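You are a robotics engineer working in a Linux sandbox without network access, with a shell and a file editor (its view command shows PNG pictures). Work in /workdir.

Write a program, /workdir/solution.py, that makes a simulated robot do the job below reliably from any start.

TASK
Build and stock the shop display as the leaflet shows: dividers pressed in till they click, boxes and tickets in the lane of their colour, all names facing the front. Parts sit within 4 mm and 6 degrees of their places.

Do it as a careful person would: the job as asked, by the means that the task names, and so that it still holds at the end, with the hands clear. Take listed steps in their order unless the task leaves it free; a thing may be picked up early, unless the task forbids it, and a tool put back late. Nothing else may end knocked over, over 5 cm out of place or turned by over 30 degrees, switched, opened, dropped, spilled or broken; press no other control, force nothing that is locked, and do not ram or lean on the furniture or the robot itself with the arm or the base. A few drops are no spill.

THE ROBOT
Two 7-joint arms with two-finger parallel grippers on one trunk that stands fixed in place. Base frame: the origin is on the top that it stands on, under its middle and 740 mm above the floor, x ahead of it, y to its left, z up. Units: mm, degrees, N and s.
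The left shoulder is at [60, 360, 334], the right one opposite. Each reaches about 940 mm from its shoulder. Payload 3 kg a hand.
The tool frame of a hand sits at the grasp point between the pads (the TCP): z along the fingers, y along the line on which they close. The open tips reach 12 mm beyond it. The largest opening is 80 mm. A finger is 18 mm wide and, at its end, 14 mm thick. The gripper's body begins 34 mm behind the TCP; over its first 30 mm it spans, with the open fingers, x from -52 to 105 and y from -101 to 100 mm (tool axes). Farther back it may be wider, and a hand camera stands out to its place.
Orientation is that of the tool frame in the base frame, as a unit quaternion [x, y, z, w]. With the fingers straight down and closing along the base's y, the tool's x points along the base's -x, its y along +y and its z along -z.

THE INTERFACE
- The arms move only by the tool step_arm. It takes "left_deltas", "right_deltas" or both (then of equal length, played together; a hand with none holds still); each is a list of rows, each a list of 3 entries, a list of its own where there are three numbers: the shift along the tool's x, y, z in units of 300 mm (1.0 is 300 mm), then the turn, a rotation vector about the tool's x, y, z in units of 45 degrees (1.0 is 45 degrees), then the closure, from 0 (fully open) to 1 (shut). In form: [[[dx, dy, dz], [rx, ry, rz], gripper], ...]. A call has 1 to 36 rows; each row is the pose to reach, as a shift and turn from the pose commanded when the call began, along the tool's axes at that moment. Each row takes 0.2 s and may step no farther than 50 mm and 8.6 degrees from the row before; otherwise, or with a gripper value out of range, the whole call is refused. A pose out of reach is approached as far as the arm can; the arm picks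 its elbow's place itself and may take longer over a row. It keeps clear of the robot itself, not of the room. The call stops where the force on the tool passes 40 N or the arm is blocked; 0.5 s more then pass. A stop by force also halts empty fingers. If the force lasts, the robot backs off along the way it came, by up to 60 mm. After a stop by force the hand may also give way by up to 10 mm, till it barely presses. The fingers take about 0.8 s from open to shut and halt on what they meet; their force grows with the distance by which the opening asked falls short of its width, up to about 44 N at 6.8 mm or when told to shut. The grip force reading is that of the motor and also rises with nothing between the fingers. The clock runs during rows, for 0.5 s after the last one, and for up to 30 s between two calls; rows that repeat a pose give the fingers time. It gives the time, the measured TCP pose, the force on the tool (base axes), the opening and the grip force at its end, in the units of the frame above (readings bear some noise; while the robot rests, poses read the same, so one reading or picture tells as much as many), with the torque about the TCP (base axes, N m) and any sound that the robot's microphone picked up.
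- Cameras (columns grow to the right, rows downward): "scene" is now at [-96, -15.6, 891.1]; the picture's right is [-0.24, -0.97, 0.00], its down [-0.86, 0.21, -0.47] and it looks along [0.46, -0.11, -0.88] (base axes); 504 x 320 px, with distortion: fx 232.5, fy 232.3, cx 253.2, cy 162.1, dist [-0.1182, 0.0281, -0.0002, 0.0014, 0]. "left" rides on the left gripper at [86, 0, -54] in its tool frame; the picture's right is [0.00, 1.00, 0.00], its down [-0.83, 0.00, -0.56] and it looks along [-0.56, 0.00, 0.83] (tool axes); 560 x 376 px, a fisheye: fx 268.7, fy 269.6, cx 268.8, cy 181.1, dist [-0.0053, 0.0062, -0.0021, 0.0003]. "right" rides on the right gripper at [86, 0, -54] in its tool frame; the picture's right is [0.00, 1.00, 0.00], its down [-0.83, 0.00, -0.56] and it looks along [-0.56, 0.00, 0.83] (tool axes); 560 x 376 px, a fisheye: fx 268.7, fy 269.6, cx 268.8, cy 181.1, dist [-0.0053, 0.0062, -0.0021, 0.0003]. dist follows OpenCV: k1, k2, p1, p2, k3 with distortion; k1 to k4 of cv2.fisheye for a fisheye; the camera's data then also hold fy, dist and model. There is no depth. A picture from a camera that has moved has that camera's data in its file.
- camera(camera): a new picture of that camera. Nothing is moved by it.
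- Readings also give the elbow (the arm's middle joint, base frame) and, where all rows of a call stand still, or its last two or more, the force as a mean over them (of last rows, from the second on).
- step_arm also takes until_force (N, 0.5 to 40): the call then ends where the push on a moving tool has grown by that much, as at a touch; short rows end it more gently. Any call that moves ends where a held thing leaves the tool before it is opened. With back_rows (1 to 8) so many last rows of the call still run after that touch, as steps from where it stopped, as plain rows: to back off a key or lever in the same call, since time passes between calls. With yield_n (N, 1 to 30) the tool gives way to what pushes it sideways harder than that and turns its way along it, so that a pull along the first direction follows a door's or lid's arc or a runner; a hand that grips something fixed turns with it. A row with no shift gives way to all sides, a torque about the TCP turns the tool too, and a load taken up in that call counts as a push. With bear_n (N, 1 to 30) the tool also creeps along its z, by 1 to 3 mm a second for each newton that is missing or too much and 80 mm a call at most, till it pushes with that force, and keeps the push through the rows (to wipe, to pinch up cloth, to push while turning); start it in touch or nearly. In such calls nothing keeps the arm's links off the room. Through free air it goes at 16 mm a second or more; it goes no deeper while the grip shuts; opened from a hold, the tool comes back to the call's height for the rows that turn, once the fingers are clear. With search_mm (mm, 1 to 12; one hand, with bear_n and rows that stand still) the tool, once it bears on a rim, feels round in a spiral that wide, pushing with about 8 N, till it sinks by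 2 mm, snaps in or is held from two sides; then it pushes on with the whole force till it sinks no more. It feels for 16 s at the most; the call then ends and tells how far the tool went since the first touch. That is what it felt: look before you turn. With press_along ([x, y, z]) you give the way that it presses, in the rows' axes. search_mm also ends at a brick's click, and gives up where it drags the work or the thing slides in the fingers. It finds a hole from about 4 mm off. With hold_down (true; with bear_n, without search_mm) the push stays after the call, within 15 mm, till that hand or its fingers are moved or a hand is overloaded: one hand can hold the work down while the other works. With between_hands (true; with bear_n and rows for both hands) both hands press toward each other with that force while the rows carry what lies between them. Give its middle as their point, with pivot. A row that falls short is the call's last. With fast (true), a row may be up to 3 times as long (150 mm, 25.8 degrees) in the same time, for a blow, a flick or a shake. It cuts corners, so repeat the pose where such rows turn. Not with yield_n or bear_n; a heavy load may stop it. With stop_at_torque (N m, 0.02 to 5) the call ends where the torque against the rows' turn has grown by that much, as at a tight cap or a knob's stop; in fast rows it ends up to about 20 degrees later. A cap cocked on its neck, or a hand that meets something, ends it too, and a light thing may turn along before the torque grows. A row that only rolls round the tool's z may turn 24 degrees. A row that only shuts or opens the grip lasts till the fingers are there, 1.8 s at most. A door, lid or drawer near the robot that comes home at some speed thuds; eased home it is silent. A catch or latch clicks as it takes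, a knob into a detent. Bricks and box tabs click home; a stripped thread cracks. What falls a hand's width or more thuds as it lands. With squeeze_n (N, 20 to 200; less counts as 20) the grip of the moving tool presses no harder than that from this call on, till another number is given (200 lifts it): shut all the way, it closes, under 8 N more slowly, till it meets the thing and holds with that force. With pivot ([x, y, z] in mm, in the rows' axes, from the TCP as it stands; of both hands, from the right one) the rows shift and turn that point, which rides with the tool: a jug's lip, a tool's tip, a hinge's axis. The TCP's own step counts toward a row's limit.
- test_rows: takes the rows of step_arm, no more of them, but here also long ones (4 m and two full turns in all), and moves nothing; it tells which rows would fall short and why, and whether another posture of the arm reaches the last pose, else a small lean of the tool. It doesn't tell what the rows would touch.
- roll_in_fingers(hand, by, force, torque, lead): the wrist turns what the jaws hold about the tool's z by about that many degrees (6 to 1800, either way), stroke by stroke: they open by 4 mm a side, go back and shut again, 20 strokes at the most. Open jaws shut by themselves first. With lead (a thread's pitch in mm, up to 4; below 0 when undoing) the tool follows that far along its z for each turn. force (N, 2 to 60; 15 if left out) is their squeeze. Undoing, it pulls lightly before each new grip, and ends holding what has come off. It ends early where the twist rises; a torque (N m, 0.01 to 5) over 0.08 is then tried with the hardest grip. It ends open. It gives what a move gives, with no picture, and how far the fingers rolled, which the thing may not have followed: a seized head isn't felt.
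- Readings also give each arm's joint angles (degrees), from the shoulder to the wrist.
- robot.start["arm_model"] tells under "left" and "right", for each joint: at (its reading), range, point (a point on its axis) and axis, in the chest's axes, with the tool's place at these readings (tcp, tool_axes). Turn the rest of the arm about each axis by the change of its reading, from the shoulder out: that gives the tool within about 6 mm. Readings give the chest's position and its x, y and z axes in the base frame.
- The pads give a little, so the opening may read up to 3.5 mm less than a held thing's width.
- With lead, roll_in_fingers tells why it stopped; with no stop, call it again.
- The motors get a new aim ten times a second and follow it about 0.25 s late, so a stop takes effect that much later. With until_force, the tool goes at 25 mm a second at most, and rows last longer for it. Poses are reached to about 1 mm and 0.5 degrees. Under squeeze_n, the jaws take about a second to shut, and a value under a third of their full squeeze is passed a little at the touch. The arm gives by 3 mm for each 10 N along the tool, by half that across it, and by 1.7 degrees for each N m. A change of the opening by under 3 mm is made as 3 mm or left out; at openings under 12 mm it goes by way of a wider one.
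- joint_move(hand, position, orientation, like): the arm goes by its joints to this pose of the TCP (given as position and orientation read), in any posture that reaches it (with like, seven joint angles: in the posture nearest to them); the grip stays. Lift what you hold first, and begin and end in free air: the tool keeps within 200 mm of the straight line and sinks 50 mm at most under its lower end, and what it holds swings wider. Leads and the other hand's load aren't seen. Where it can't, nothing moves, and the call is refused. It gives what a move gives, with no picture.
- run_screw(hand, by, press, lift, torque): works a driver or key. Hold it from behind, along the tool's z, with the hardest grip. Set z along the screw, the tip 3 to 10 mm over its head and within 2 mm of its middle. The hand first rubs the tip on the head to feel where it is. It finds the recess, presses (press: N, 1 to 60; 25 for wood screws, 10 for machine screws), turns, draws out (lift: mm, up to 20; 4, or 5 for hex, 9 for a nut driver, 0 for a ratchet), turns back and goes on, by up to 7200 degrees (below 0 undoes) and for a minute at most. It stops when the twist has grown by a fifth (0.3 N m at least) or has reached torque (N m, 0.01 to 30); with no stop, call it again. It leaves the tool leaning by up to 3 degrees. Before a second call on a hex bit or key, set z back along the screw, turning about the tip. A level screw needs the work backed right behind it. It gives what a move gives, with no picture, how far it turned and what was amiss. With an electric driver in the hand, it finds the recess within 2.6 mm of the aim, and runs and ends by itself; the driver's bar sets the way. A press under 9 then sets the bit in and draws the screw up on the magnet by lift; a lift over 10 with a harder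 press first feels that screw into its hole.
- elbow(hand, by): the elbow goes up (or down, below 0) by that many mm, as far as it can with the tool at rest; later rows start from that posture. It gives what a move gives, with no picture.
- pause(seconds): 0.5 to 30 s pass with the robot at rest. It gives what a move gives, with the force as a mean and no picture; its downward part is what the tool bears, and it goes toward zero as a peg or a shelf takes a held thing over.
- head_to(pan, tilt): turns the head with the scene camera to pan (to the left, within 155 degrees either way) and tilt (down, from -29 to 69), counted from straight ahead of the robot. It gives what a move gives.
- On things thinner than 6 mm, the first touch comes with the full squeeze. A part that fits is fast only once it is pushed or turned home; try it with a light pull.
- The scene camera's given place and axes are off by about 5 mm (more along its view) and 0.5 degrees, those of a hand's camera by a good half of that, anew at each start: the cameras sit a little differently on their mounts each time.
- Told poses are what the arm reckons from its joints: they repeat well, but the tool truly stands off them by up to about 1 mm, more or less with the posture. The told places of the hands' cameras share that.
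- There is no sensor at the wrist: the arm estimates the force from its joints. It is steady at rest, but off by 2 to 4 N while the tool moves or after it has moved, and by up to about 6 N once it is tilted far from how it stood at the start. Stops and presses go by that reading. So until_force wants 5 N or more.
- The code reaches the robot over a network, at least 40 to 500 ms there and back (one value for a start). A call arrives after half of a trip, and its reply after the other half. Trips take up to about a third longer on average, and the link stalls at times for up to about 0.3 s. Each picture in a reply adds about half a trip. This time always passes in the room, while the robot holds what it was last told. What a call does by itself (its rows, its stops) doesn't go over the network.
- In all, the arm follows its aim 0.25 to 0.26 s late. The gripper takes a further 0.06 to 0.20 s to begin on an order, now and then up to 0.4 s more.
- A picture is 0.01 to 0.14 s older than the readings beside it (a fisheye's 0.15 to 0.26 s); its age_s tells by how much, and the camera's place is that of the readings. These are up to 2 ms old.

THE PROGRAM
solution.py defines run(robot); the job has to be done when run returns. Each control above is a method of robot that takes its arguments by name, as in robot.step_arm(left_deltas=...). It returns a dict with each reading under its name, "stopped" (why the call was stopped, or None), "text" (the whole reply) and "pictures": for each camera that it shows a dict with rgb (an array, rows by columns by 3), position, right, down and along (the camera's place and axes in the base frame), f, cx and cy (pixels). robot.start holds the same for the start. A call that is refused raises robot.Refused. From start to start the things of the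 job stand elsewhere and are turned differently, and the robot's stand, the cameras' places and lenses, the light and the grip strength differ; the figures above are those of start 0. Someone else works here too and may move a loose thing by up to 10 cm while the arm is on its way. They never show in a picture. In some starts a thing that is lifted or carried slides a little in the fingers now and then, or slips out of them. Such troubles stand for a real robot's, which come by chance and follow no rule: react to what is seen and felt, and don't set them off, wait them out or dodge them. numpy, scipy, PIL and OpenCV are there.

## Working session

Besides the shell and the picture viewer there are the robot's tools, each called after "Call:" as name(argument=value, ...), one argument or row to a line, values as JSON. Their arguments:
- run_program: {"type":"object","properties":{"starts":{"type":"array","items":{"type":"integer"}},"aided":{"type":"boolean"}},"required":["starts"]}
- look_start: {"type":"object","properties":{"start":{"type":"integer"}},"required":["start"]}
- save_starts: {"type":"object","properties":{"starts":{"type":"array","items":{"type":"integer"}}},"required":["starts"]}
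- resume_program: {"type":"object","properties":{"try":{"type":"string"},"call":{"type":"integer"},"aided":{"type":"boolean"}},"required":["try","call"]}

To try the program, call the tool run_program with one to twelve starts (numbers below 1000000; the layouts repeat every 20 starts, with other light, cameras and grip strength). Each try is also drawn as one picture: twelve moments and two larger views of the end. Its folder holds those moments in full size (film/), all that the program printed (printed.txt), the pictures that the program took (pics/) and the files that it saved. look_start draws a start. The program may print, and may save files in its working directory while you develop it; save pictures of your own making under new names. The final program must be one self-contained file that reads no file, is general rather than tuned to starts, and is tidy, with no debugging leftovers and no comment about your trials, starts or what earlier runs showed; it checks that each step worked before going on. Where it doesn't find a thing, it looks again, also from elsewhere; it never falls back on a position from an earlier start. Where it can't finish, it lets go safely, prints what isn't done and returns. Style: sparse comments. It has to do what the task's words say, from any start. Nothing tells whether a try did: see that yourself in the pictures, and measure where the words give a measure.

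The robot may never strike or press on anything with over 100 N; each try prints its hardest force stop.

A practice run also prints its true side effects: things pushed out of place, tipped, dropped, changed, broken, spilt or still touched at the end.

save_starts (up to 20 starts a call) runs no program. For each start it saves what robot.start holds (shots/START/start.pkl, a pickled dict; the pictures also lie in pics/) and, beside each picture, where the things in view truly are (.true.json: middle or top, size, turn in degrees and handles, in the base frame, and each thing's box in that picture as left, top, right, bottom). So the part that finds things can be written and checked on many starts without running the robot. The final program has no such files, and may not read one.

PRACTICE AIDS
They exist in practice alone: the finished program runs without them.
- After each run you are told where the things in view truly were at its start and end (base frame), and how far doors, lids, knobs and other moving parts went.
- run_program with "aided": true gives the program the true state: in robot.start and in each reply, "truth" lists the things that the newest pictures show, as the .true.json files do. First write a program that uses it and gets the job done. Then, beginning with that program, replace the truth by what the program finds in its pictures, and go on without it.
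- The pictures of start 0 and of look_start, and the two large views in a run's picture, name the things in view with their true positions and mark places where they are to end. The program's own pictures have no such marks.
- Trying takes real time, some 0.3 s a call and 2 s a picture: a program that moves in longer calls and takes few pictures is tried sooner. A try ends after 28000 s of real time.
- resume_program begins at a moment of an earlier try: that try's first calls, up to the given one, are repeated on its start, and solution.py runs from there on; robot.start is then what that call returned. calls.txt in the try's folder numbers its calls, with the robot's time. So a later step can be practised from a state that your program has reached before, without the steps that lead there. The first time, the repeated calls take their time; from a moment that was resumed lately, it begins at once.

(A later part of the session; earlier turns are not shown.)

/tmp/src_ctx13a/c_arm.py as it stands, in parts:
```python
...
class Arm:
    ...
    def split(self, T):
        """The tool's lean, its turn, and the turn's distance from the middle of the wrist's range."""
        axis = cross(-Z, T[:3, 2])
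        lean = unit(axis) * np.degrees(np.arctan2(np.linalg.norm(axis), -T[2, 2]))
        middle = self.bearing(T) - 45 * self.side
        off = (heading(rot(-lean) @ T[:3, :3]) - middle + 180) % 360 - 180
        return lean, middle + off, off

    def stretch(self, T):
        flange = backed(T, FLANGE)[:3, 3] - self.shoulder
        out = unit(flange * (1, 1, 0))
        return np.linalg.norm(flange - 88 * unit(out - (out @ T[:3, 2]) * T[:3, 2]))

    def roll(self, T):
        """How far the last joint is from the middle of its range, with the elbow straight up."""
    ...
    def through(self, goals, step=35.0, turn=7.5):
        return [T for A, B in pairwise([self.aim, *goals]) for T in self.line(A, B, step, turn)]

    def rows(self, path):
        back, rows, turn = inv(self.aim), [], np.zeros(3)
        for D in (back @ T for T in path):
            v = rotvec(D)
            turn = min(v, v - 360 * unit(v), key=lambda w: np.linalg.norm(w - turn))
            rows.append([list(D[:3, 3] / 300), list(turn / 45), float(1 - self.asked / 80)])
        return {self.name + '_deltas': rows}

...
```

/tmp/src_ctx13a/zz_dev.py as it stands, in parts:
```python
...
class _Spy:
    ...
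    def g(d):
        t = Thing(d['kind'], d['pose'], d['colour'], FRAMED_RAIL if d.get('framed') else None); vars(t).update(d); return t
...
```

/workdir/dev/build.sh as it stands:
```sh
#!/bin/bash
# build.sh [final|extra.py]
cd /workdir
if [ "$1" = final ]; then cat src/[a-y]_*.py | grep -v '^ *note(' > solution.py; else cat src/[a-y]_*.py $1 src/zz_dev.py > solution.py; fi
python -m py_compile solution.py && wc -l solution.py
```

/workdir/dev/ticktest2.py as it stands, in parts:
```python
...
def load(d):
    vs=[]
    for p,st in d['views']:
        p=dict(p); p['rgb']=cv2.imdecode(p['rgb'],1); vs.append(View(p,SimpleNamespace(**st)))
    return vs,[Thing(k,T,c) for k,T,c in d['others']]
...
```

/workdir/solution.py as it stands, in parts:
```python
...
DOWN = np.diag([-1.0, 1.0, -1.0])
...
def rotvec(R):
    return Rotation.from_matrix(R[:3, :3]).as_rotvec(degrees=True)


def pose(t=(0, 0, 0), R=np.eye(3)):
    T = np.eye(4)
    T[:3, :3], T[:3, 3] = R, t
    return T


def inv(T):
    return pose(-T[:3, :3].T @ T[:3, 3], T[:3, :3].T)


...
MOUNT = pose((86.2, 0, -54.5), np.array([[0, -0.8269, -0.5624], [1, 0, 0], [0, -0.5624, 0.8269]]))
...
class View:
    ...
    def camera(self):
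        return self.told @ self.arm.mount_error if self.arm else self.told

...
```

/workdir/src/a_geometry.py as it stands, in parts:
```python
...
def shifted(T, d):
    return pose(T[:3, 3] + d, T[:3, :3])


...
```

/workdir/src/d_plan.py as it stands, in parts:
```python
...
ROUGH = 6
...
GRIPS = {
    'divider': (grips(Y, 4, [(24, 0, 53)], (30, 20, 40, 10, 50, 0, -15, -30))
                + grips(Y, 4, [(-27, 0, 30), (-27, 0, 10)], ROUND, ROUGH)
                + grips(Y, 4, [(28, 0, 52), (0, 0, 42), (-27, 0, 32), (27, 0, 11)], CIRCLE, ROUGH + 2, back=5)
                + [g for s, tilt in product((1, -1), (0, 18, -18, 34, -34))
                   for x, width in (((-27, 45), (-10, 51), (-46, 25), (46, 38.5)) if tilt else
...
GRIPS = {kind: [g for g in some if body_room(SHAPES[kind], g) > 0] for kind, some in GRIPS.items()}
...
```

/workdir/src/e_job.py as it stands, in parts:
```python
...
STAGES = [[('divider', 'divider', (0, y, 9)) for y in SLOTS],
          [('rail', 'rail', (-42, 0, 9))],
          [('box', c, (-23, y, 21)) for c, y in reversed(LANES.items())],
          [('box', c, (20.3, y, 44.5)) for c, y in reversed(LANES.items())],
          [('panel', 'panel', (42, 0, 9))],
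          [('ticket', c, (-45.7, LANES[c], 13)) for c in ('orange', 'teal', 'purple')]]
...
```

```bash
cd /workdir; ls runs/046_start247 runs/046_start243; wc -l runs/046_start247/calls.txt; sed -n '480,560p' runs/046_start247/calls.txt | cut -c1-200; tail -5 runs/046_start247/calls.txt | cut -c1-200
```

```text
runs/046_start243:
calls.txt
film
film.png
pics
printed.txt
solution.py

runs/046_start247:
calls.txt
film
film.png
pics
printed.txt
solution.py
754 runs/046_start247/calls.txt
480 915.5 s step_arm
481 919.2 s joint_move
482 923.0 s joint_move
483 926.8 s joint_move
484 927.1 s test_rows
485 927.7 s test_rows
486 928.6 s test_rows
487 933.0 s step_arm
488 933.2 s camera
489 934.6 s step_arm
490 936.3 s step_arm
491 938.7 s step_arm
492 940.3 s step_arm
493 940.9 s test_rows
494 948.4 s step_arm
495 951.2 s step_arm
496 951.5 s camera
497 952.8 s step_arm
498 957.2 s step_arm
499 958.8 s step_arm
500 960.8 s step_arm
501 961.2 s test_rows
502 965.4 s step_arm
503 969.9 s joint_move
504 973.3 s joint_move
505 976.6 s joint_move
506 976.8 s test_rows
507 977.5 s test_rows
508 978.4 s test_rows
509 979.3 s test_rows
510 979.8 s test_rows
511 980.5 s test_rows
512 981.3 s test_rows
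513 981.7 s test_rows
514 982.0 s test_rows
515 987.2 s step_arm
516 987.4 s camera
517 988.8 s step_arm
518 990.4 s step_arm
519 992.4 s step_arm
520 994.0 s step_arm
521 994.7 s test_rows
522 995.6 s test_rows
523 996.4 s test_rows
524 997.0 s test_rows
525 997.7 s test_rows
526 998.4 s test_rows
527 998.9 s test_rows
528 1005.3 s step_arm
529 1007.3 s step_arm
530 1007.6 s camera
531 1008.8 s step_arm
532 1009.8 s step_arm
533 1010.8 s step_arm
534 1012.1 s step_arm
535 1015.0 s step_arm
536 1016.4 s step_arm
537 1018.1 s step_arm
538 1019.1 s step_arm
539 1019.4 s test_rows
540 1019.7 s test_rows
541 1020.0 s test_rows
542 1020.3 s test_rows
543 1020.6 s test_rows
544 1020.9 s test_rows
545 1021.2 s test_rows
546 1021.5 s test_rows
547 1021.9 s test_rows
548 1022.2 s test_rows
549 1022.5 s test_rows
550 1022.9 s test_rows
551 1023.1 s test_rows
552 1023.5 s test_rows
553 1023.7 s test_rows
554 1024.1 s test_rows
555 1024.4 s test_rows
556 1024.8 s test_rows
557 1025.1 s test_rows
558 1025.3 s test_rows
559 1025.6 s test_rows
560 1025.9 s test_rows
750 1084.6 s test_rows
751 1084.9 s test_rows
752 1085.2 s test_rows
753 1085.5 s test_rows
754 1085.8 s test_rows
```

View /workdir/runs/046_start247/film.png

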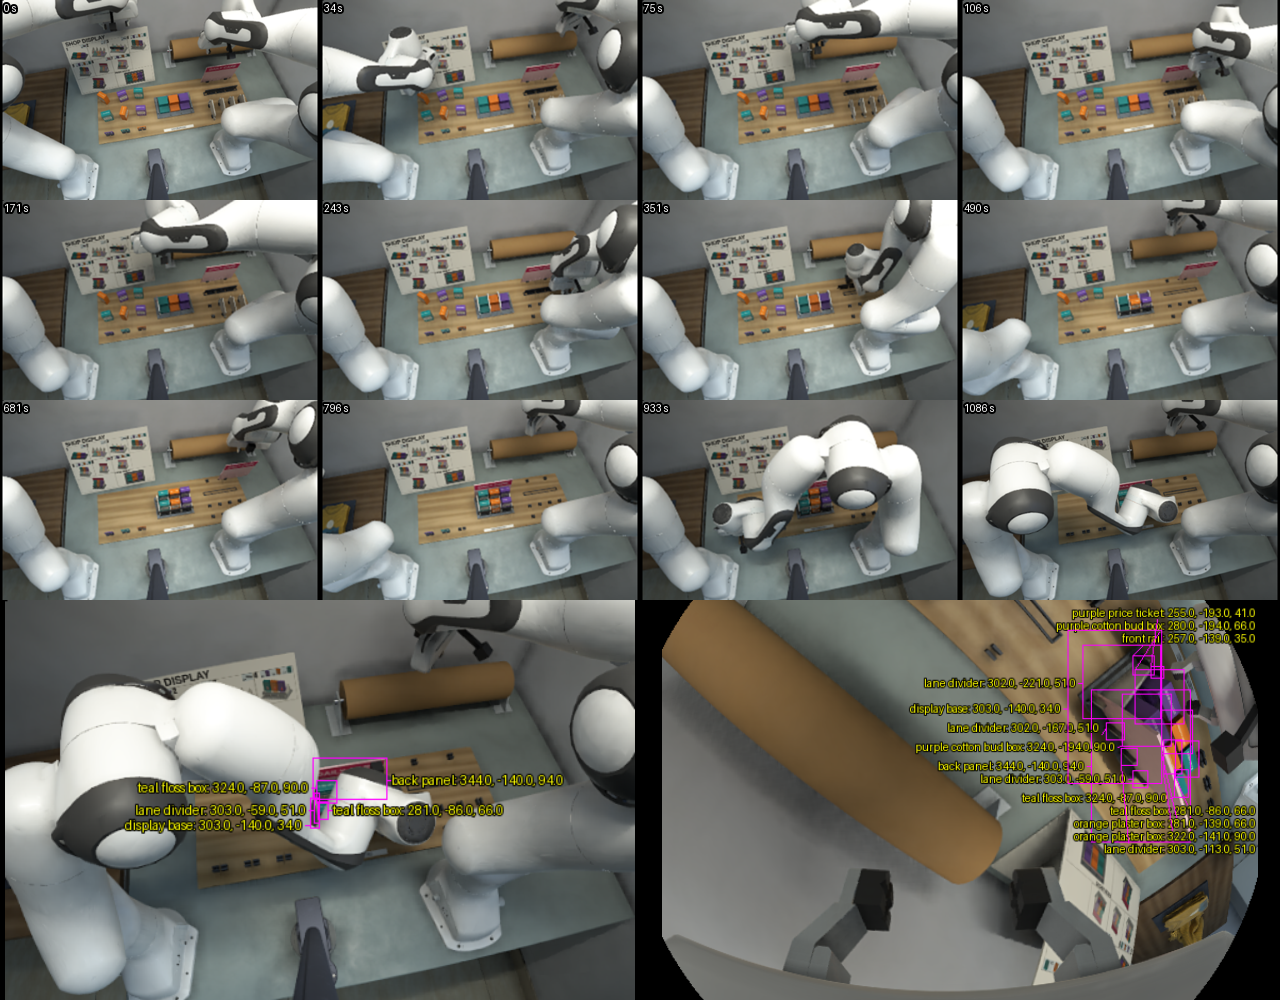

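```bash
cd /workdir && cat src/a_geometry.py src/b_vision.py src/c_arm.py > /tmp/head.py; cat /tmp/head.py > solution.py; cat >> solution.py <<'EOF'

def run(robot):
    np.set_printoptions(precision=1, suppress=True)
    print(robot.start['text'])
    a = Arm(robot, 'left')
    print('stretch', a.stretch(a.tool), 'roll', a.roll(a.tool), a.split(a.tool), a.tool)
    for d in ((0,0,20),(0,0,50),(0,0,100),(0,0,200),(0,30,0),(0,80,40),(30,0,30),(0,150,150)):
        print(d, robot.test_rows(**a.rows(a.through([shifted(a.aim, np.array(d, float))], 50, 45)))['text'][:400])
EOF
```

```text
(no output)
```

Call:
resume_program(
  try="046_start247",
  call=538,
  aided=true,
)

```text
start 247: the program ran to its end; ended at 1021 s after 8 calls; force stops 0; side effects: none; picture: runs/047_start247/film.png
truly, at the start (base frame, mm): front rail middle [340.0, -410.0, 26.0], turned -90.0 degrees; back panel middle [410.0, -410.0, 85.0], turned -90.0 degrees; teal floss box middle [288.0, 200.0, 45.0], turned -84.0 degrees; teal floss box middle [388.0, 30.0, 45.0], turned -100.0 degrees; teal price ticket middle [203.0, 120.0, 28.0], turned -90.0 degrees; orange plaster box middle [288.0, 115.0, 45.0], turned -20.0 degrees; orange plaster box middle [394.0, 216.0, 45.0], turned -131.0 degrees; orange price ticket middle [203.0, 40.0, 28.0], turned -90.0 degrees; purple cotton bud box middle [288.0, 30.0, 45.0], turned -98.0 degrees; purple cotton bud box middle [388.0, 115.0, 45.0], turned -76.0 degrees; purple price ticket middle [203.0, 200.0, 28.0], turned -90.0 degrees; lane divider middle [233.0, -325.0, 42.0], turned -90.0 degrees; lane divider middle [233.0, -381.0, 42.0], turned -90.0 degrees; lane divider middle [233.0, -437.0, 42.0], turned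 -90.0 degrees; lane divider middle [233.0, -493.0, 42.0], turned -90.0 degrees; display leaflet middle [566.0, 143.0, 133.0], turned -88.0 degrees
truly, at the end (base frame, mm): front rail middle [257.0, -139.0, 35.0], turned -90.0 degrees; back panel middle [344.0, -140.0, 94.0], turned -90.0 degrees; teal floss box middle [324.0, -87.0, 90.0], turned -90.0 degrees; teal floss box middle [281.0, -86.0, 66.0], turned -90.0 degrees; orange plaster box middle [281.0, -139.0, 66.0], turned -90.0 degrees; orange plaster box middle [322.0, -141.0, 90.0], turned -90.0 degrees; purple cotton bud box middle [280.0, -194.0, 66.0], turned -90.0 degrees; purple cotton bud box middle [324.0, -194.0, 90.0], turned -90.0 degrees; purple price ticket middle [255.0, -193.0, 41.0], turned -90.0 degrees; lane divider middle [303.0, -59.0, 51.0], turned -90.0 degrees; lane divider middle [303.0, -113.0, 51.0], turned -90.0 degrees; lane divider middle [302.0, -167.0, 51.0], turned -90.0 degrees; lane divider middle [302.0, -221.0, 51.0], turned -90.0 degrees; display base middle [303.0, -140.0, 34.0], turned -90.0 degrees; shop display kit board middle [303.0, -140.0, 12.0], turned -90.0 degrees
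time: 1019.1
left_position: [249.5, -193.5, 108.9]
left_orientation: [0.963, 0.002, 0.269, 0.001]
left_contact_force: [0.5, 0.5, -1.9]
left_moment: [-0.21, -0.12, -0.16]
left_grip_width: 45.1
left_grasp_force: 0.0
left_joint angles: [67.6, 26.0, 8.7, 120.3, -57.8, 41.1, -57.1]
left_elbow: [128.9, 159.0, 581.9]
left hand out of reach, approached as far as the arm can: row 1 (row 1: the arm would meet the other arm; short by 12.0 mm and 0.0 degrees)
right_position: [490.1, -360.2, 320.0]
right_orientation: [-0.383, 0.924, 0.0, -0.002]
right_contact_force: [0.1, -0.1, 0.4]
right_moment: [0.05, 0.25, -0.17]
right_grip_width: 45.4
right_grasp_force: 0.1
right_joint angles: [0.6, -19.4, -0.6, 141.2, -0.3, 58.3, -44.9]
right_elbow: [33.0, -361.1, 658.7]
left joints allow a turn about the tool's z of: [0.0, -190.0]
chest position: [-0.1, 0.0, 334.0]
chest axes: [[1.0, 0.0, 0.0], [0.0, 1.0, 0.0], [0.0, 0.0, 1.0]]
head pan, tilt: [-10.5, 63.0]
stretch 474.7416583023019 roll 53.214447883239856 (array([ -0.1, -31.2,   0. ]), np.float64(-179.76201164221908), np.float64(-53.214447883239856)) [[   0.9    0.     0.5  249.5]
 [   0.    -1.    -0.  -193.5]
 [   0.5    0.    -0.9  108.9]
 [   0.     0.     0.     1. ]]
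(0, 0, 20) left hand would fall short: row 1 (row 1: the arm would meet the other arm; short by 20.0 mm and 0.0 degrees; no clear posture reaches the last pose from here; it does with the tool turned by [-9.0, -11.0, -5.0] degrees about the base axes)
(0, 0, 50) left hand would fall short: row 1 (row 1: the arm would meet the other arm; short by 50.0 mm and 0.0 degrees; no clear posture reaches the last pose from here; it does with the tool turned by [-9.0, -11.0, -5.0] degrees about the base axes)
(0, 0, 100) left hand would fall short: row 1, 2 (row 1: the arm would meet the other arm; short by 50.0 mm and 0.0 degrees; another posture of the arm reaches the last pose)
(0, 0, 200) left hand would fall short: row 1, 2, 3, 4 (row 1: the arm would meet the other arm; short by 50.0 mm and 0.0 degrees; another posture of the arm reaches the last pose)
(0, 30, 0) every row is in reach
(0, 80, 40) every row is in reach
(30, 0, 30) every row is in reach
(0, 150, 150) every row is in reach
```

View /workdir/runs/046_start243/film.png

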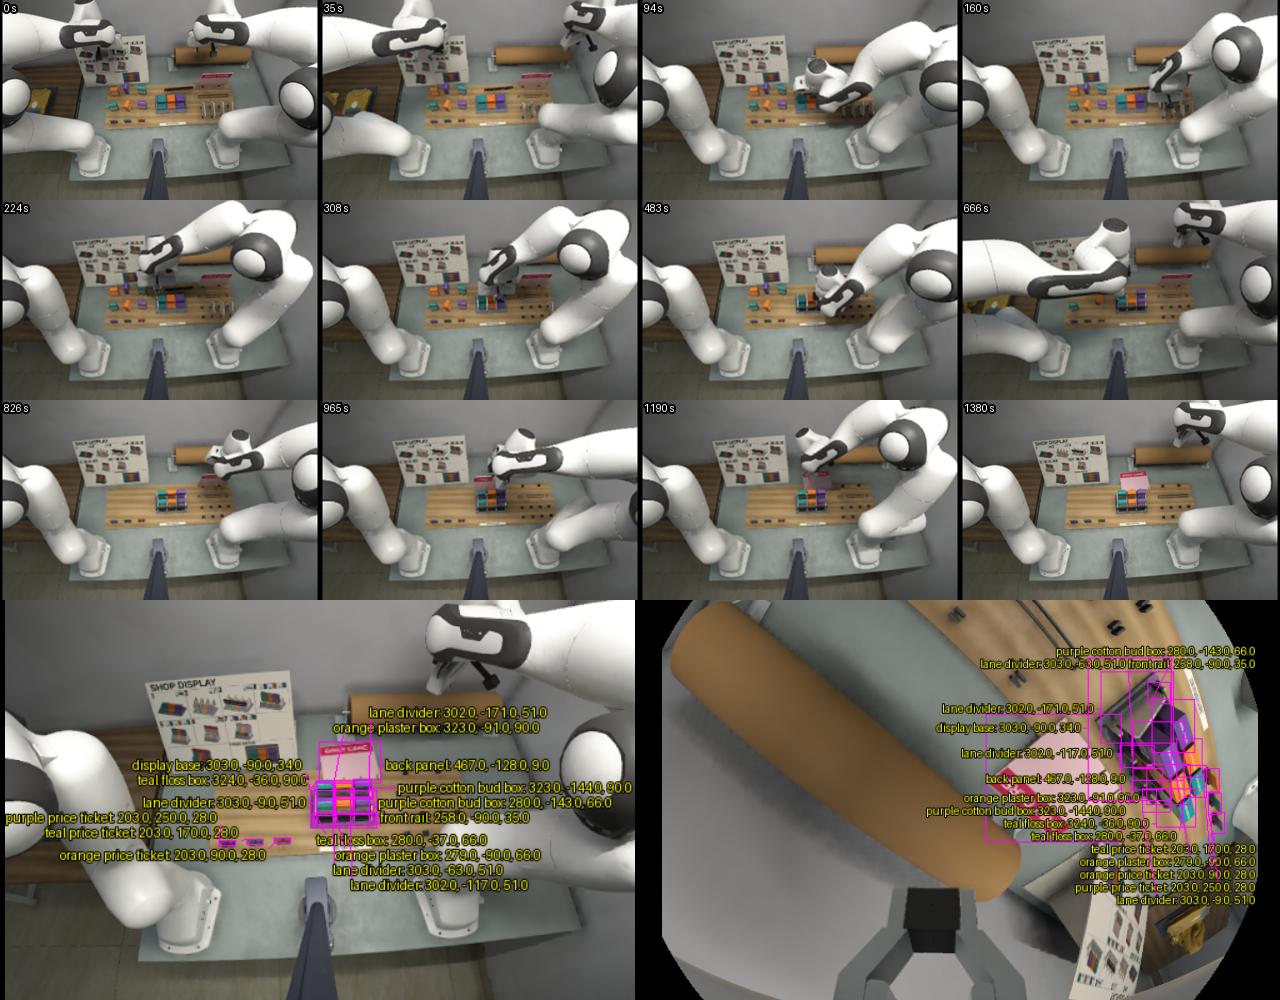

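```bash
cd /workdir && grep -v test_rows runs/046_start243/calls.txt | awk '$1>440' | awk '{printf "%s:%s:%s ", $1,$2,substr($4,1,4)} END{print ""}'; ls runs/046_start243/pics | grep png | tail -60 | tr '\n' ' '
```

```text
442:809.5:step 443:809.8:came 445:813.7:step 446:816.9:join 448:820.4:step 449:820.7:came 451:826.2:step 452:826.5:came 454:834.1:step 455:834.4:came 457:840.7:step 458:841.0:came 460:847.4:step 461:850.6:step 462:850.9:came 466:863.2:step 467:863.5:came 468:865.0:step 469:867.0:step 470:868.6:step 471:870.2:step 473:875.1:step 474:875.4:came 475:876.9:step 476:880.4:step 477:881.7:step 478:883.7:step 479:884.0:came 480:885.5:step 481:888.0:step 482:889.2:step 483:890.9:step 484:891.2:came 485:892.7:step 486:896.2:step 487:897.5:step 488:899.6:step 489:899.9:came 490:901.4:step 491:904.5:step 492:905.7:step 493:907.5:step 494:907.8:came 495:909.3:step 496:911.8:step 497:913.0:step 498:914.7:step 499:915.0:came 500:916.5:step 501:919.9:step 502:921.2:step 503:923.2:step 504:923.5:came 505:925.0:step 506:927.4:step 507:928.7:step 508:930.3:step 509:930.6:came 510:932.1:step 511:934.5:step 512:935.7:step 513:937.3:step 514:937.6:came 515:939.2:step 516:942.6:step 517:943.9:step 518:945.9:step 519:946.2:came 520:947.7:step 521:951.2:step 522:952.4:step 523:954.4:step 524:954.7:came 525:956.2:step 526:959.7:step 527:961.0:step 528:963.0:step 529:963.3:came 530:964.8:step 531:967.3:step 532:968.6:step 533:970.2:step 534:970.5:came 535:972.1:step 536:974.5:step 537:975.8:step 538:977.4:step 539:977.7:came 540:979.2:step 541:981.6:step 542:983.7:step 543:984.9:step 544:986.9:step 545:987.2:came 546:988.8:step 547:991.2:step 548:992.5:step 549:994.1:step 550:994.4:came 551:995.9:step 552:999.3:step 553:1000.5:step 554:1002.5:step 555:1003.6:step 556:1005.2:step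 558:1009.6:step 559:1009.9:came 560:1011.3:step 561:1014.8:step 562:1016.0:step 563:1018.0:step 564:1018.3:came 565:1019.7:step 566:1023.1:step 567:1024.4:step 568:1026.4:step 569:1026.7:came 570:1028.1:step 571:1031.6:step 572:1032.8:step 573:1034.8:step 574:1035.2:came 575:1036.6:step 576:1040.0:step 577:1041.2:step 578:1043.2:step 579:1045.1:step 581:1049.1:step 582:1051.6:step 583:1053.0:step 584:1055.0:step 585:1056.8:step 587:1062.8:step 588:1063.1:came 590:1067.0:step 591:1070.0:join 593:1073.5:step 594:1073.8:came 596:1079.3:step 597:1079.7:came 599:1086.7:step 600:1089.7:step 601:1090.0:came 603:1095.6:step 604:1095.8:came 606:1101.4:step 607:1101.7:came 609:1108.3:step 610:1109.9:step 611:1110.2:came 613:1116.6:step 614:1116.9:came 616:1123.2:step 617:1126.4:step 618:1126.7:came 620:1137.0:step 621:1140.9:join 622:1144.5:join 623:1148.1:join 626:1154.8:step 627:1155.1:came 628:1156.5:step 629:1158.9:step 630:1160.1:step 631:1162.9:step 632:1164.1:step 633:1166.3:step 635:1171.3:step 636:1174.9:join 637:1178.5:join 639:1184.1:step 640:1184.4:came 642:1189.9:step 643:1190.2:came 645:1194.1:step 646:1197.6:join 648:1201.2:step 649:1201.5:came 651:1211.5:step 652:1213.3:step 653:1213.6:came 655:1221.0:step 656:1221.3:came 658:1227.7:step 659:1231.0:step 660:1231.3:came 663:1243.9:step 664:1244.2:came 665:1245.6:step 666:1248.3:step 667:1249.5:step 668:1252.3:step 669:1253.5:step 670:1255.7:step 672:1259.7:step 673:1260.0:came 675:1265.5:step 676:1265.8:came 678:1271.4:step 679:1271.7:came 680:1281.0:step 681:1282.8:step 683:1289.0:step 684:1292.2:step 685:1292.5:came 687:1298.1:step 688:1298.4:came 690:1303.9:step 691:1304.2:came 692:1314.0:step 693:1315.8:step 695:1322.0:step 696:1325.4:step 697:1325.7:came 699:1331.2:step 700:1331.5:came 702:1337.0:step 703:1337.3:came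 704:1346.8:step 705:1348.6:step 707:1351.6:step 708:1357.9:join 710:1361.2:step 711:1361.5:came 713:1367.0:step 714:1367.3:came 716:1372.8:step 717:1373.1:came 719:1376.7:step 720:1380.3:join 
465_right.png 470_right.png 479_right.png 482_right.png 491_right.png 497_right.png 501_right.png 504_right.png 507_right.png 511_right.png 516_right.png 524_right.png 529_right.png 534_right.png 539_right.png 544_right.png 549_right.png 555_right.png 560_right.png 565_right.png 570_right.png 575_right.png 580_right.png 586_right.png 591_right.png 597_right.png 602_right.png 611_right.png 617_right.png 622_right.png 627_right.png 641_right.png 648_right.png 651_right.png 655_right.png 658_right.png 661_right.png 665_right.png 668_right.png 673_right.png 682_left.png 695_right.png 699_right.png 705_right.png 709_right.png 712_right.png 716_right.png 720_right.png 730_right.png 733_right.png 736_right.png 742_right.png 745_right.png 748_right.png 755_right.png 758_right.png 761_right.png 769_right.png 772_right.png 775_right.png 
```

```bash
cd /workdir && grep -v test_rows runs/046_start243/calls.txt | awk '$1>415 && $1<445' | awk '{printf "%s:%s:%s ", $1,$2,substr($4,1,4)} END{print ""}'; ls runs/046_start243/pics | grep png | awk -F_ '$1>430 && $1<470' | tr '\n' ' '; cat > dev/sheet.py <<'EOF'
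import sys,cv2,glob,numpy as np
run=sys.argv[1]; ims=[]
for n in sys.argv[3:]:
    f=glob.glob(f'/workdir/runs/{run}/pics/{int(n):03d}_*.png')[0]; im=cv2.imread(f)[::-1,::-1].copy()
    cv2.putText(im,n,(5,20),0,0.6,(0,255,255),1); ims.append(cv2.resize(im,(448,300),interpolation=cv2.INTER_AREA))
c=int(sys.argv[2]); ims+=[np.zeros_like(ims[0])]*(-len(ims)%c)
cv2.imwrite('/tmp/sheet.png',np.vstack([np.hstack(ims[i:i+c]) for i in range(0,len(ims),c)]))
EOF
python dev/sheet.py 046_start243 3 470 479 482 491 497 501 504 507 511 516 524 529
```

```text
417:769.0:step 418:769.4:came 419:770.9:step 420:774.5:step 421:775.9:step 422:777.9:step 423:778.2:came 425:781.9:step 426:785.0:join 430:789.8:step 431:790.1:came 433:792.7:step 434:793.0:came 435:794.4:step 436:796.5:step 437:797.9:step 438:799.5:step 439:800.5:step 440:802.3:step 442:809.5:step 443:809.8:came 
431_right.png 443_left.png 454_right.png 465_right.png 
```

View /tmp/sheet.png

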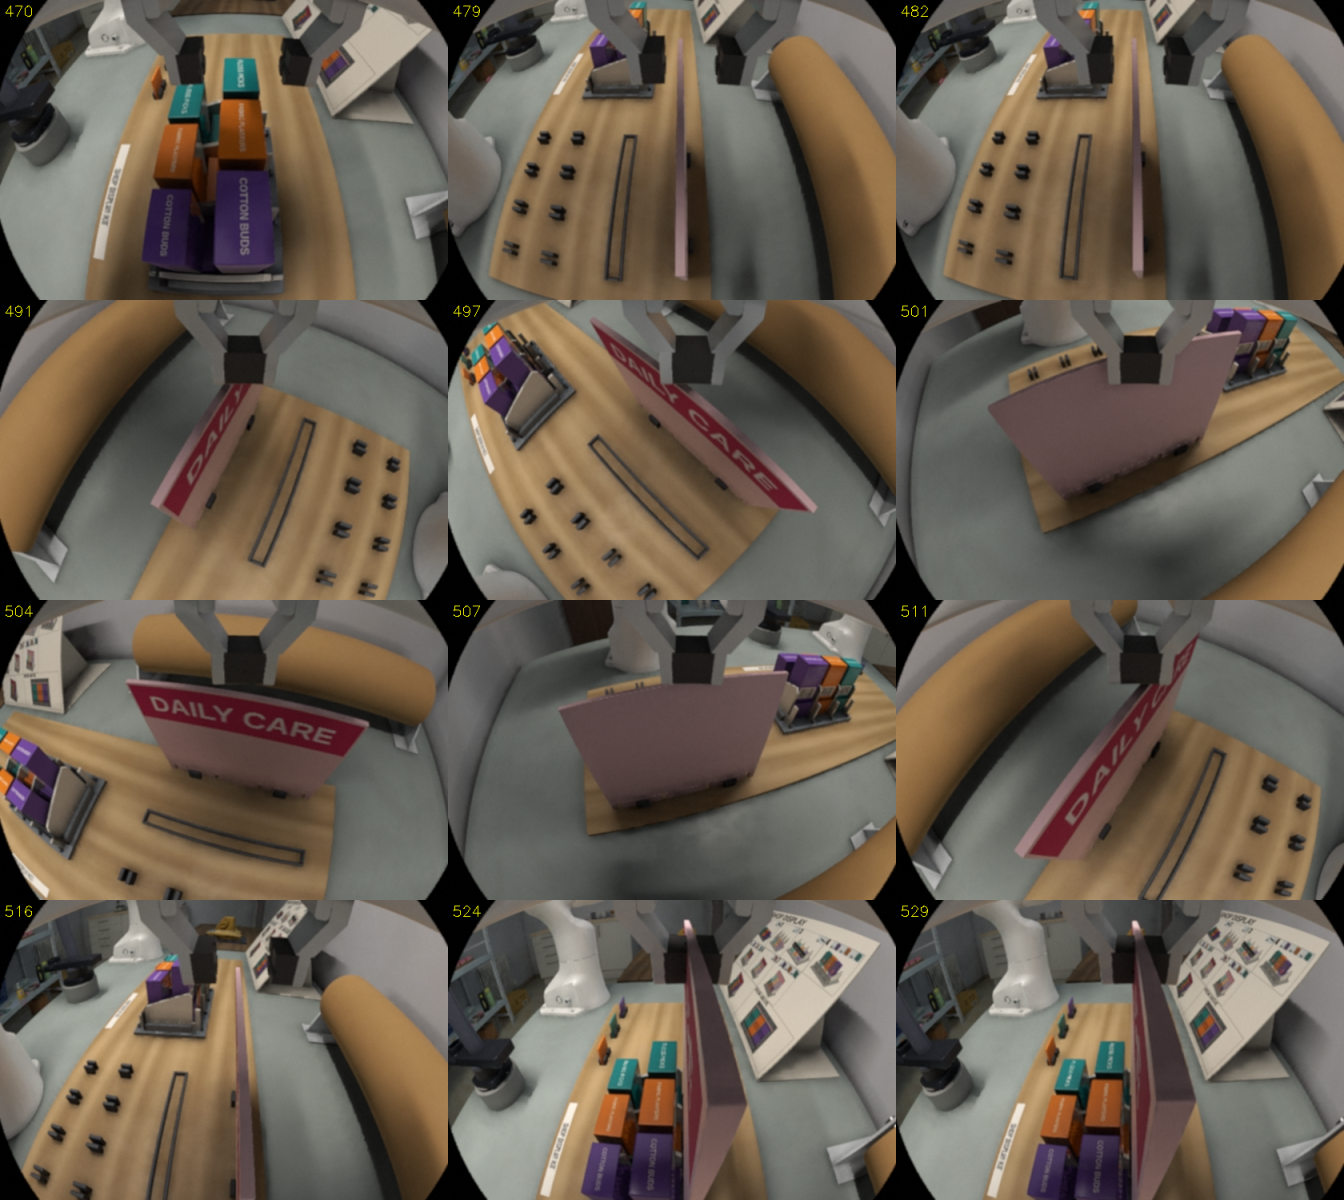

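```bash
cd /workdir && cat /tmp/head.py > solution.py; cat >> solution.py <<'EOF'

def run(robot):
    np.set_printoptions(precision=2, suppress=True)
    a = Arm(robot, 'right')
    print(a.tool, a.opening)
    r = robot.camera(camera='scene')
    print([t for t in r['truth'] if 'panel' in t['name']])
EOF
for n in 479 482 516 524 529 534; do python - <<EOF
import json,numpy as np,sys
sys.path.insert(0,'dev')
from lib import *
j=json.load(open('runs/046_start243/pics/${n}_right.json'))
T=pose(j['position'],np.array([j['right'],j['down'],j['along']]).T)@inv(MOUNT); print($n,T[:3,3],rotvec(T@inv(pose(R=DOWN))),T[:3,2])
EOF
done
```

```text
479 [ 404.29 -370.2   200.38] [-2.81 -2.48 89.79] [ 0.06 -0.   -1.  ]
482 [ 400.79 -372.51  200.14] [-1.68 -1.48 90.34] [ 0.04 -0.   -1.  ]
516 [ 398.69 -371.11  197.93] [  8.   -15.63  90.06] [ 0.08  0.26 -0.96]
524 [ 345.57 -101.16  238.08] [ 11.9  -12.13  89.5 ] [ 0.    0.26 -0.96]
529 [346.31 -98.8  236.43] [ 12.27 -12.    89.82] [-0.    0.27 -0.96]
534 [347.05 -98.9  237.23] [ 12.27 -12.    89.79] [-0.    0.27 -0.96]
```

Call:
resume_program(
  try="046_start243",
  call=473,
  aided=true,
)

```text
start 243: the program ran to its end; ended at 876 s after 1 calls; force stops 1, the hardest at 40 N; side effects: ld panel is still touched; picture: runs/048_start243/film.png
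truly, at the start (base frame, mm): front rail middle [399.0, -146.0, 26.0], turned 93.0 degrees; back panel middle [411.0, -360.0, 85.0], turned -90.0 degrees; teal floss box middle [288.0, 250.0, 45.0], turned -84.0 degrees; teal floss box middle [388.0, 80.0, 45.0], turned -100.0 degrees; teal price ticket middle [203.0, 170.0, 28.0], turned -90.0 degrees; orange plaster box middle [288.0, 165.0, 45.0], turned -20.0 degrees; orange plaster box middle [388.0, 250.0, 45.0], turned -90.0 degrees; orange price ticket middle [203.0, 90.0, 28.0], turned -90.0 degrees; purple cotton bud box middle [288.0, 80.0, 45.0], turned -98.0 degrees; purple cotton bud box middle [408.0, 177.0, 45.0], turned 172.0 degrees; purple price ticket middle [203.0, 250.0, 28.0], turned -90.0 degrees; lane divider middle [233.0, -275.0, 42.0], turned -90.0 degrees; lane divider middle [233.0, -331.0, 42.0], turned -90.0 degrees; lane divider middle [233.0, -387.0, 42.0], turned -90.0 degrees; lane divider middle [233.0, -443.0, 42.0], turned -90.0 degrees; display leaflet middle [562.0, 252.0, 133.0], turned -89.0 degrees
truly, at the end (base frame, mm): front rail middle [257.0, -90.0, 35.0], turned -90.0 degrees; back panel middle [346.0, -91.0, 168.0], turned -90.0 degrees; teal floss box middle [324.0, -36.0, 90.0], turned -90.0 degrees; teal floss box middle [280.0, -37.0, 66.0], turned -90.0 degrees; teal price ticket middle [203.0, 170.0, 28.0], turned -90.0 degrees; orange plaster box middle [323.0, -91.0, 90.0], turned -90.0 degrees; orange plaster box middle [279.0, -90.0, 66.0], turned -90.0 degrees; orange price ticket middle [203.0, 90.0, 28.0], turned -90.0 degrees; purple cotton bud box middle [280.0, -143.0, 66.0], turned -90.0 degrees; purple cotton bud box middle [323.0, -144.0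, 90.0], turned -90.0 degrees; purple price ticket middle [203.0, 250.0, 28.0], turned -90.0 degrees; lane divider middle [303.0, -9.0, 51.0], turned -90.0 degrees; lane divider middle [303.0, -63.0, 51.0], turned -90.0 degrees; lane divider middle [302.0, -117.0, 51.0], turned -90.0 degrees; lane divider middle [302.0, -171.0, 51.0], turned -90.0 degrees; display base middle [303.0, -90.0, 34.0], turned -90.0 degrees
[[   0.     -1.      0.    345.4 ]
 [  -0.96   -0.      0.26 -100.8 ]
 [  -0.26   -0.     -0.96  238.3 ]
 [   0.      0.      0.      1.  ]] 4.0
[{'name': 'back panel', 'centre': [346.0, -91.0, 169.0], 'size': [182.0, 4.0, 152.0], 'yaw': -90.0, 'tilt': 0, 'foot_top_z': [92.0, 245.0]}]
```

```bash
cd /workdir && cat > /tmp/ptilt.py <<'EOF'
STAGES[:] = [STAGES[0], STAGES[4]]
GRIPS['panel'] = [g for g in GRIPS['panel'] if not (g.cost < ROUGH and g.pose[2, 2] < -0.99)]
EOF
dev/build.sh /tmp/ptilt.py
```

```text
2113 solution.py
```

Call:
run_program(
  starts=[243,246,248],
  aided=true,
)

```text
start 243: the program ran to its end; ended at 380 s after 201 calls; force stops 0; side effects: none; picture: runs/049_start243/film.png
truly, at the start (base frame, mm): front rail middle [399.0, -146.0, 26.0], turned 93.0 degrees; back panel middle [411.0, -360.0, 85.0], turned -90.0 degrees; teal floss box middle [288.0, 250.0, 45.0], turned -84.0 degrees; teal floss box middle [388.0, 80.0, 45.0], turned -100.0 degrees; teal price ticket middle [203.0, 170.0, 28.0], turned -90.0 degrees; orange plaster box middle [288.0, 165.0, 45.0], turned -20.0 degrees; orange plaster box middle [388.0, 250.0, 45.0], turned -90.0 degrees; orange price ticket middle [203.0, 90.0, 28.0], turned -90.0 degrees; purple cotton bud box middle [288.0, 80.0, 45.0], turned -98.0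 degrees; purple cotton bud box middle [408.0, 177.0, 45.0], turned 172.0 degrees; purple price ticket middle [203.0, 250.0, 28.0], turned -90.0 degrees; lane divider middle [233.0, -275.0, 42.0], turned -90.0 degrees; lane divider middle [233.0, -331.0, 42.0], turned -90.0 degrees; lane divider middle [233.0, -387.0, 42.0], turned -90.0 degrees; lane divider middle [233.0, -443.0, 42.0], turned -90.0 degrees; display leaflet middle [562.0, 252.0, 133.0], turned -89.0 degrees
truly, at the end (base frame, mm): front rail middle [399.0, -146.0, 26.0], turned 93.0 degrees; back panel middle [344.0, -90.0, 94.0], turned -90.0 degrees; teal floss box middle [288.0, 250.0, 45.0], turned -84.0 degrees; teal floss box middle [388.0, 80.0, 45.0], turned -100.0 degrees; teal price ticket middle [203.0, 170.0, 28.0], turned -90.0 degrees; orange plaster box middle [288.0, 165.0, 45.0], turned -20.0 degrees; orange plaster box middle [388.0, 250.0, 45.0], turned -90.0 degrees; orange price ticket middle [203.0, 90.0, 28.0], turned -90.0 degrees; purple cotton bud box middle [288.0, 80.0, 45.0], turned -98.0 degrees; purple cotton bud box middle [408.0, 177.0, 45.0], turned 172.0 degrees; purple price ticket middle [203.0, 250.0, 28.0], turned -90.0 degrees; lane divider middle [302.0, -9.0, 51.0], turned -90.0 degrees; lane divider middle [302.0, -63.0, 51.0], turned -90.0 degrees; lane divider middle [302.0, -117.0, 51.0], turned -90.0 degrees; lane divider middle [302.0, -171.0, 51.0], turned -90.0 degrees; display base middle [302.0, -90.0, 34.0], turned -90.0 degrees
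The display is built and stocked.

start 246: the program ran to its end; ended at 289 s after 175 calls; force stops 0; side effects: none; picture: runs/049_start246/film.png
truly, at the start (base frame, mm): front rail middle [390.0, -360.0, 26.0], turned -90.0 degrees; back panel middle [460.0, -360.0, 85.0], turned -90.0 degrees; teal floss box middle [338.0, 250.0, 45.0], turned -84.0 degrees; teal floss box middle [438.0, 80.0, 45.0], turned -100.0 degrees; teal price ticket middle [253.0, 170.0, 28.0], turned -90.0 degrees; orange plaster box middle [348.0, 154.0, 45.0], turned -66.0 degrees; orange plaster box middle [457.0, 241.0, 45.0], turned -95.0 degrees; orange price ticket middle [253.0, 90.0, 28.0], turned -90.0 degrees; purple cotton bud box middle [338.0, 80.0, 45.0], turned -98.0 degrees; purple cotton bud box middle [438.0, 165.0, 45.0], turned -76.0 degrees; purple price ticket middle [253.0, 250.0, 28.0], turned -90.0 degrees; lane divider middle [283.0, -275.0, 42.0], turned -90.0 degrees; lane divider middle [283.0, -331.0, 42.0], turned -90.0 degrees; lane divider middle [283.0, -387.0, 42.0], turned -90.0 degrees; lane divider middle [283.0, -443.0, 42.0], turned -90.0 degrees; display leaflet middle [608.0, 233.0, 133.0], turned -90.0 degrees
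truly, at the end (base frame, mm): front rail middle [390.0, -360.0, 26.0], turned -90.0 degrees; back panel middle [394.0, -90.0, 94.0], turned -90.0 degrees; teal floss box middle [338.0, 250.0, 45.0], turned -84.0 degrees; teal floss box middle [438.0, 80.0, 45.0], turned -100.0 degrees; teal price ticket middle [253.0, 170.0, 28.0], turned -90.0 degrees; orange plaster box middle [348.0, 154.0, 45.0], turned -66.0 degrees; orange plaster box middle [457.0, 241.0, 45.0], turned -95.0 degrees; orange price ticket middle [253.0, 90.0, 28.0], turned -90.0 degrees; purple cotton bud box middle [338.0, 80.0, 45.0], turned -98.0 degrees; purple cotton bud box middle [438.0, 165.0, 45.0], turned -76.0 degrees; purple price ticket middle [253.0, 250.0, 28.0], turned -90.0 degrees; lane divider middle [353.0, -9.0, 51.0], turned -90.0 degrees; lane divider middle [353.0, -63.0, 51.0], turned -90.0 degrees; lane divider middle [353.0, -117.0, 51.0], turned -90.0 degrees; lane divider middle [353.0, -171.0, 51.0], turned -90.0 degrees; display base middle [353.0, -90.0, 34.0], turned -90.0 degrees
The display is built and stocked.

start 248: the program ran to its end; ended at 274 s after 167 calls; force stops 0; side effects: none; picture: runs/049_start248/film.png
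truly, at the start (base frame, mm): front rail middle [390.0, -260.0, 26.0], turned -90.0 degrees; back panel middle [460.0, -260.0, 85.0], turned -90.0 degrees; teal floss box middle [338.0, 350.0, 45.0], turned -84.0 degrees; teal floss box middle [456.0, 178.0, 45.0], turned 110.0 degrees; teal price ticket middle [253.0, 270.0, 28.0], turned -90.0 degrees; orange plaster box middle [338.0, 265.0, 45.0], turned -20.0 degrees; orange plaster box middle [438.0, 350.0, 45.0], turned -90.0 degrees; orange price ticket middle [253.0, 190.0, 28.0], turned -90.0 degrees; purple cotton bud box middle [351.0, 182.0, 45.0], turned 176.0 degrees; purple cotton bud box middle [438.0, 265.0, 45.0], turned -76.0 degrees; purple price ticket middle [253.0, 350.0, 28.0], turned -90.0 degrees; lane divider middle [283.0, -175.0, 42.0], turned -90.0 degrees; lane divider middle [283.0, -231.0, 42.0], turned -90.0 degrees; lane divider middle [283.0, -287.0, 42.0], turned -90.0 degrees; lane divider middle [283.0, -343.0, 42.0], turned -90.0 degrees; display leaflet middle [615.0, 350.0, 133.0], turned -92.0 degrees
truly, at the end (base frame, mm): front rail middle [390.0, -260.0, 26.0], turned -90.0 degrees; back panel middle [394.0, 9.0, 94.0], turned -90.0 degrees; teal floss box middle [338.0, 350.0, 45.0], turned -84.0 degrees; teal floss box middle [456.0, 178.0, 45.0], turned 110.0 degrees; teal price ticket middle [253.0, 270.0, 28.0], turned -90.0 degrees; orange plaster box middle [338.0, 265.0, 45.0], turned -20.0 degrees; orange plaster box middle [438.0, 350.0, 45.0], turned -90.0 degrees; orange price ticket middle [253.0, 190.0, 28.0], turned -90.0 degrees; purple cotton bud box middle [351.0, 182.0, 45.0], turned 176.0 degrees; purple cotton bud box middle [438.0,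 265.0, 45.0], turned -76.0 degrees; purple price ticket middle [253.0, 350.0, 28.0], turned -90.0 degrees; lane divider middle [353.0, 90.0, 51.0], turned -91.0 degrees; lane divider middle [352.0, 36.0, 51.0], turned -90.0 degrees; lane divider middle [352.0, -18.0, 51.0], turned -90.0 degrees; lane divider middle [352.0, -72.0, 51.0], turned -90.0 degrees
The display is built and stocked.
```

```bash
cd /workdir && for r in runs/049*; do echo $r; awk '/STEP \(.panel/{f=1} f' $r/notes.txt | grep -v TEST | cut -c1-200; done; echo; echo "panel lowers per run:"; for r in runs/04[0-5]*; do [ -f $r/notes.txt ] && echo -n "$(grep -c 'hold panel' $r/notes.txt) "; done; echo; for r in runs/04[0-5]*; do [ -f $r/notes.txt ] && echo -n "$(grep -c 'hold rail' $r/notes.txt) "; done
```

```text
runs/049_start243
[141] STEP ('panel', 'panel', (42, 0, 9)) 1
[146] plan [('panel', 'right', [0.0, -10.0, 145.0], 4, [345.0, -90.0, 17.0])] 6
[149] pick panel right [  0. -10. 145.] -0.0 [  9. -15.  90.] moved [-1.25  0.87 -0.09] [-0.    0.16  0.05] 0.82 149 <err [ 0.   0.  -0.9] yaw -0 tilt 4>
[152] grasp panel right 4 4.0 [1.5 0.8 1.4] <err [ 0.   0.  -0.9] yaw -0 tilt 4>
[156] held panel <err [ 0.3 -0.2 -0.8] yaw -0 tilt 0>
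[156] hold panel ([-0.6, -1.4, 1.8], [-0.0, -0.0, -1.0], 0.7, 49) ([-0.6, -1.4, 1.8], [-0.0, -0.0, -1.0], 0.7, 49)
[156] base [-1.17  0.69  0.16] [-0.01  0.06 -0.33] 0.79 158
[158] lower panel True 15.8 [-0.4 -1.1  2.6] 
[159] lower panel True 15.7 [-0.1 -0.5  1.7] 
[161] held panel <err [-0.1 -1.3  1.3] yaw -0 tilt 0>
[161] hold panel ([-0.4, -0.9, 0.1], [-0.0, 0.0, 0.0], 0.85, 68) ([-0.6, -0.6, -16.3], [1.0, -0.0, 0.0], 0.81, 62)
[161] base [-1.24  0.32  0.34] [-0.02  0.07 -0.31] 0.85 168
[163] lower panel True 15.7 [0.7 0.4 2. ] 
[164] lower panel True 15.7 [0.6 0.5 2. ] 
[166] held panel <err [-1.4 -2.1  1.4] yaw -0 tilt 0>
[166] hold panel ([0.1, 0.3, 0.5], [0.0, -0.0, 0.0], 0.82, 65) ([-0.1, -0.2, -15.7], [0.0, -0.0, 0.0], 0.81, 62)
[166] base [-1.22  0.41  0.38] [-0.01  0.07 -0.3 ] 0.81 169
[168] lower panel True 16.2 [-0.3 -0.3  1.7] 
[169] lower panel True 16.1 [ 0.1 -0.1  1.1] 
[171] held panel <err [-0.7 -0.9  1.8] yaw -0 tilt 0>
[171] hold panel ([0.0, -0.3, -0.5], [-0.0, -0.0, 0.0], 0.78, 57) ([-0.2, -0.5, -16.1], [0.0, -0.0, 0.0], 0.76, 55)
[171] base [-1.13  0.4   0.27] [-0.02  0.07 -0.29] 0.74 167
[173] lower panel True 15.8 [0.5 0.6 1.8] 
[174] lower panel True 15.8 [0.4 1.4 2.6] 
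[176] held panel <err [-0.7 -2.3  1.4] yaw -0 tilt 0>
[176] hold panel ([-0.1, -0.0, 0.3], [0.0, 0.0, 0.0], 0.84, 66) ([-0.3, -0.7, -15.6], [0.0, -0.0, -0.0], 0.78, 56)
[176] base [-1.23  0.35  0.34] [-0.01  0.07 -0.35] 0.79 146
[178] lower panel True 16.1 [-0.7 -0.3  1.5] 
[179] lower panel True 16.1 [-0.6  0.6  1.4] 
[181] held panel <err [-0.9 -1.5  1.4] yaw -0 tilt 0>
[181] hold panel ([0.0, 0.2, -0.3], [0.0, -0.0, -0.0], 0.77, 56) ([-0.2, -0.0, -16.0], [1.0, -0.0, -0.0], 0.74, 52)
[181] base [-1.19  0.38  0.21] [-0.01  0.06 -0.31] 0.73 166
[183] lower panel True 1.9 [0.6 1.2 3. ] 
[186] confirm panel [-0.28 -0.09  0.03] [-0.01 -0.58 -0.03] 0.61 138 <err [ 0.7 -0.3 -0.8] yaw -0 tilt 0>
[198] inspect
[198] confirm panel [-1.02 -0.58  0.39] [ 0.04 -0.15 -0.04] 0.76 265 <err [ 0.  -0.8 -0.5] yaw -0 tilt 0>
runs/049_start246
[140] STEP ('panel', 'panel', (42, 0, 9)) 1
[145] plan [('panel', 'right', [0.0, -10.0, 145.0], 4, [395.0, -90.0, 18.0])] 5
[148] pick panel right [  0. -10. 145.] -0.0 [  9. -15.  90.] moved [-0.1  -0.46 -0.03] [ 0.   -0.59  0.05] 0.83 155 <err [ 0.8 -0.5  1.1] yaw 0 tilt 4>
[151] grasp panel right 4 4.0 [-0.2  1.3  1.5] <err [ 0.8 -0.5  1.1] yaw 0 tilt 4>
[155] held panel <err [ 0.3 -1.1  1.2] yaw 0 tilt 1>
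[155] hold panel ([0.1, -0.3, -0.3], [-0.0, -0.0, 0.0], 0.92, 41) ([0.1, -0.3, -0.3], [-0.0, -0.0, 0.0], 0.92, 41)
[155] base [-0.42 -0.84 -0.3 ] [0.07 0.09 0.19] 0.81 182
[157] lower panel True 1.2 [0.4 2.6 0.1] 
[160] confirm panel [-0.51 -0.3   0.08] [ 0.   -0.35  0.07] 0.91 143 <err [ 1.  -0.6 -0.3] yaw 0 tilt 0>
[172] inspect
[172] confirm panel [-0.74 -0.4   0.45] [-0.01 -0.26  0.19] 0.84 279 <err [ 0.7 -0.7  0.1] yaw 0 tilt 0>
runs/049_start248
[132] STEP ('panel', 'panel', (42, 0, 9)) 1
[137] plan [('panel', 'right', [0.0, -10.0, 145.0], 4, [395.0, 9.0, 17.0])] 4
[140] pick panel right [  0. -10. 145.] -0.0 [  8. -15.  90.] moved [-2.36  0.44 -0.11] [0.01 0.86 0.07] 0.92 152 <err [-2.4 -0.6  0.6] yaw 0 tilt 4>
[143] grasp panel right 4 4.0 [ 3.9  0.3 -0.1] <err [-2.4 -0.6  0.6] yaw 0 tilt 4>
[147] held panel <err [-0.5 -0.5  0.6] yaw -0 tilt 0>
[147] hold panel ([-0.3, -0.2, 0.3], [0.0, 0.0, 0.0], 0.73, 68) ([-0.3, -0.2, 0.3], [0.0, 0.0, 0.0], 0.73, 68)
[147] base [-0.59 -0.47 -0.21] [-0.03  0.13 -0.22] 0.84 166
[149] lower panel True 1.6 [ 1.6 -1.4  2.7] 
[152] confirm panel [-0.92 -0.56  0.08] [ 0.01 -0.47  0.  ] 0.9 108 <err [-0.1 -0.2 -0.5] yaw 0 tilt 0>
[164] inspect
[164] confirm panel [-0.77 -0.65  0.25] [ 0.   -0.22 -0.07] 0.78 244 <err [ 0.1 -0.3 -0.3] yaw -0 tilt 0>

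panel lowers per run:
2 1 1 1 1 4 1 2 1 1 0 1 2 1 1 1 2 1 1 1 1 1 1 1 1 1 4 2 1 1 
3 3 1 1 2 1 4 2 2 1 96 3 2 2 2 2 2 3 1 1 2 1 8 1 2 1 1 2 8 2 
```

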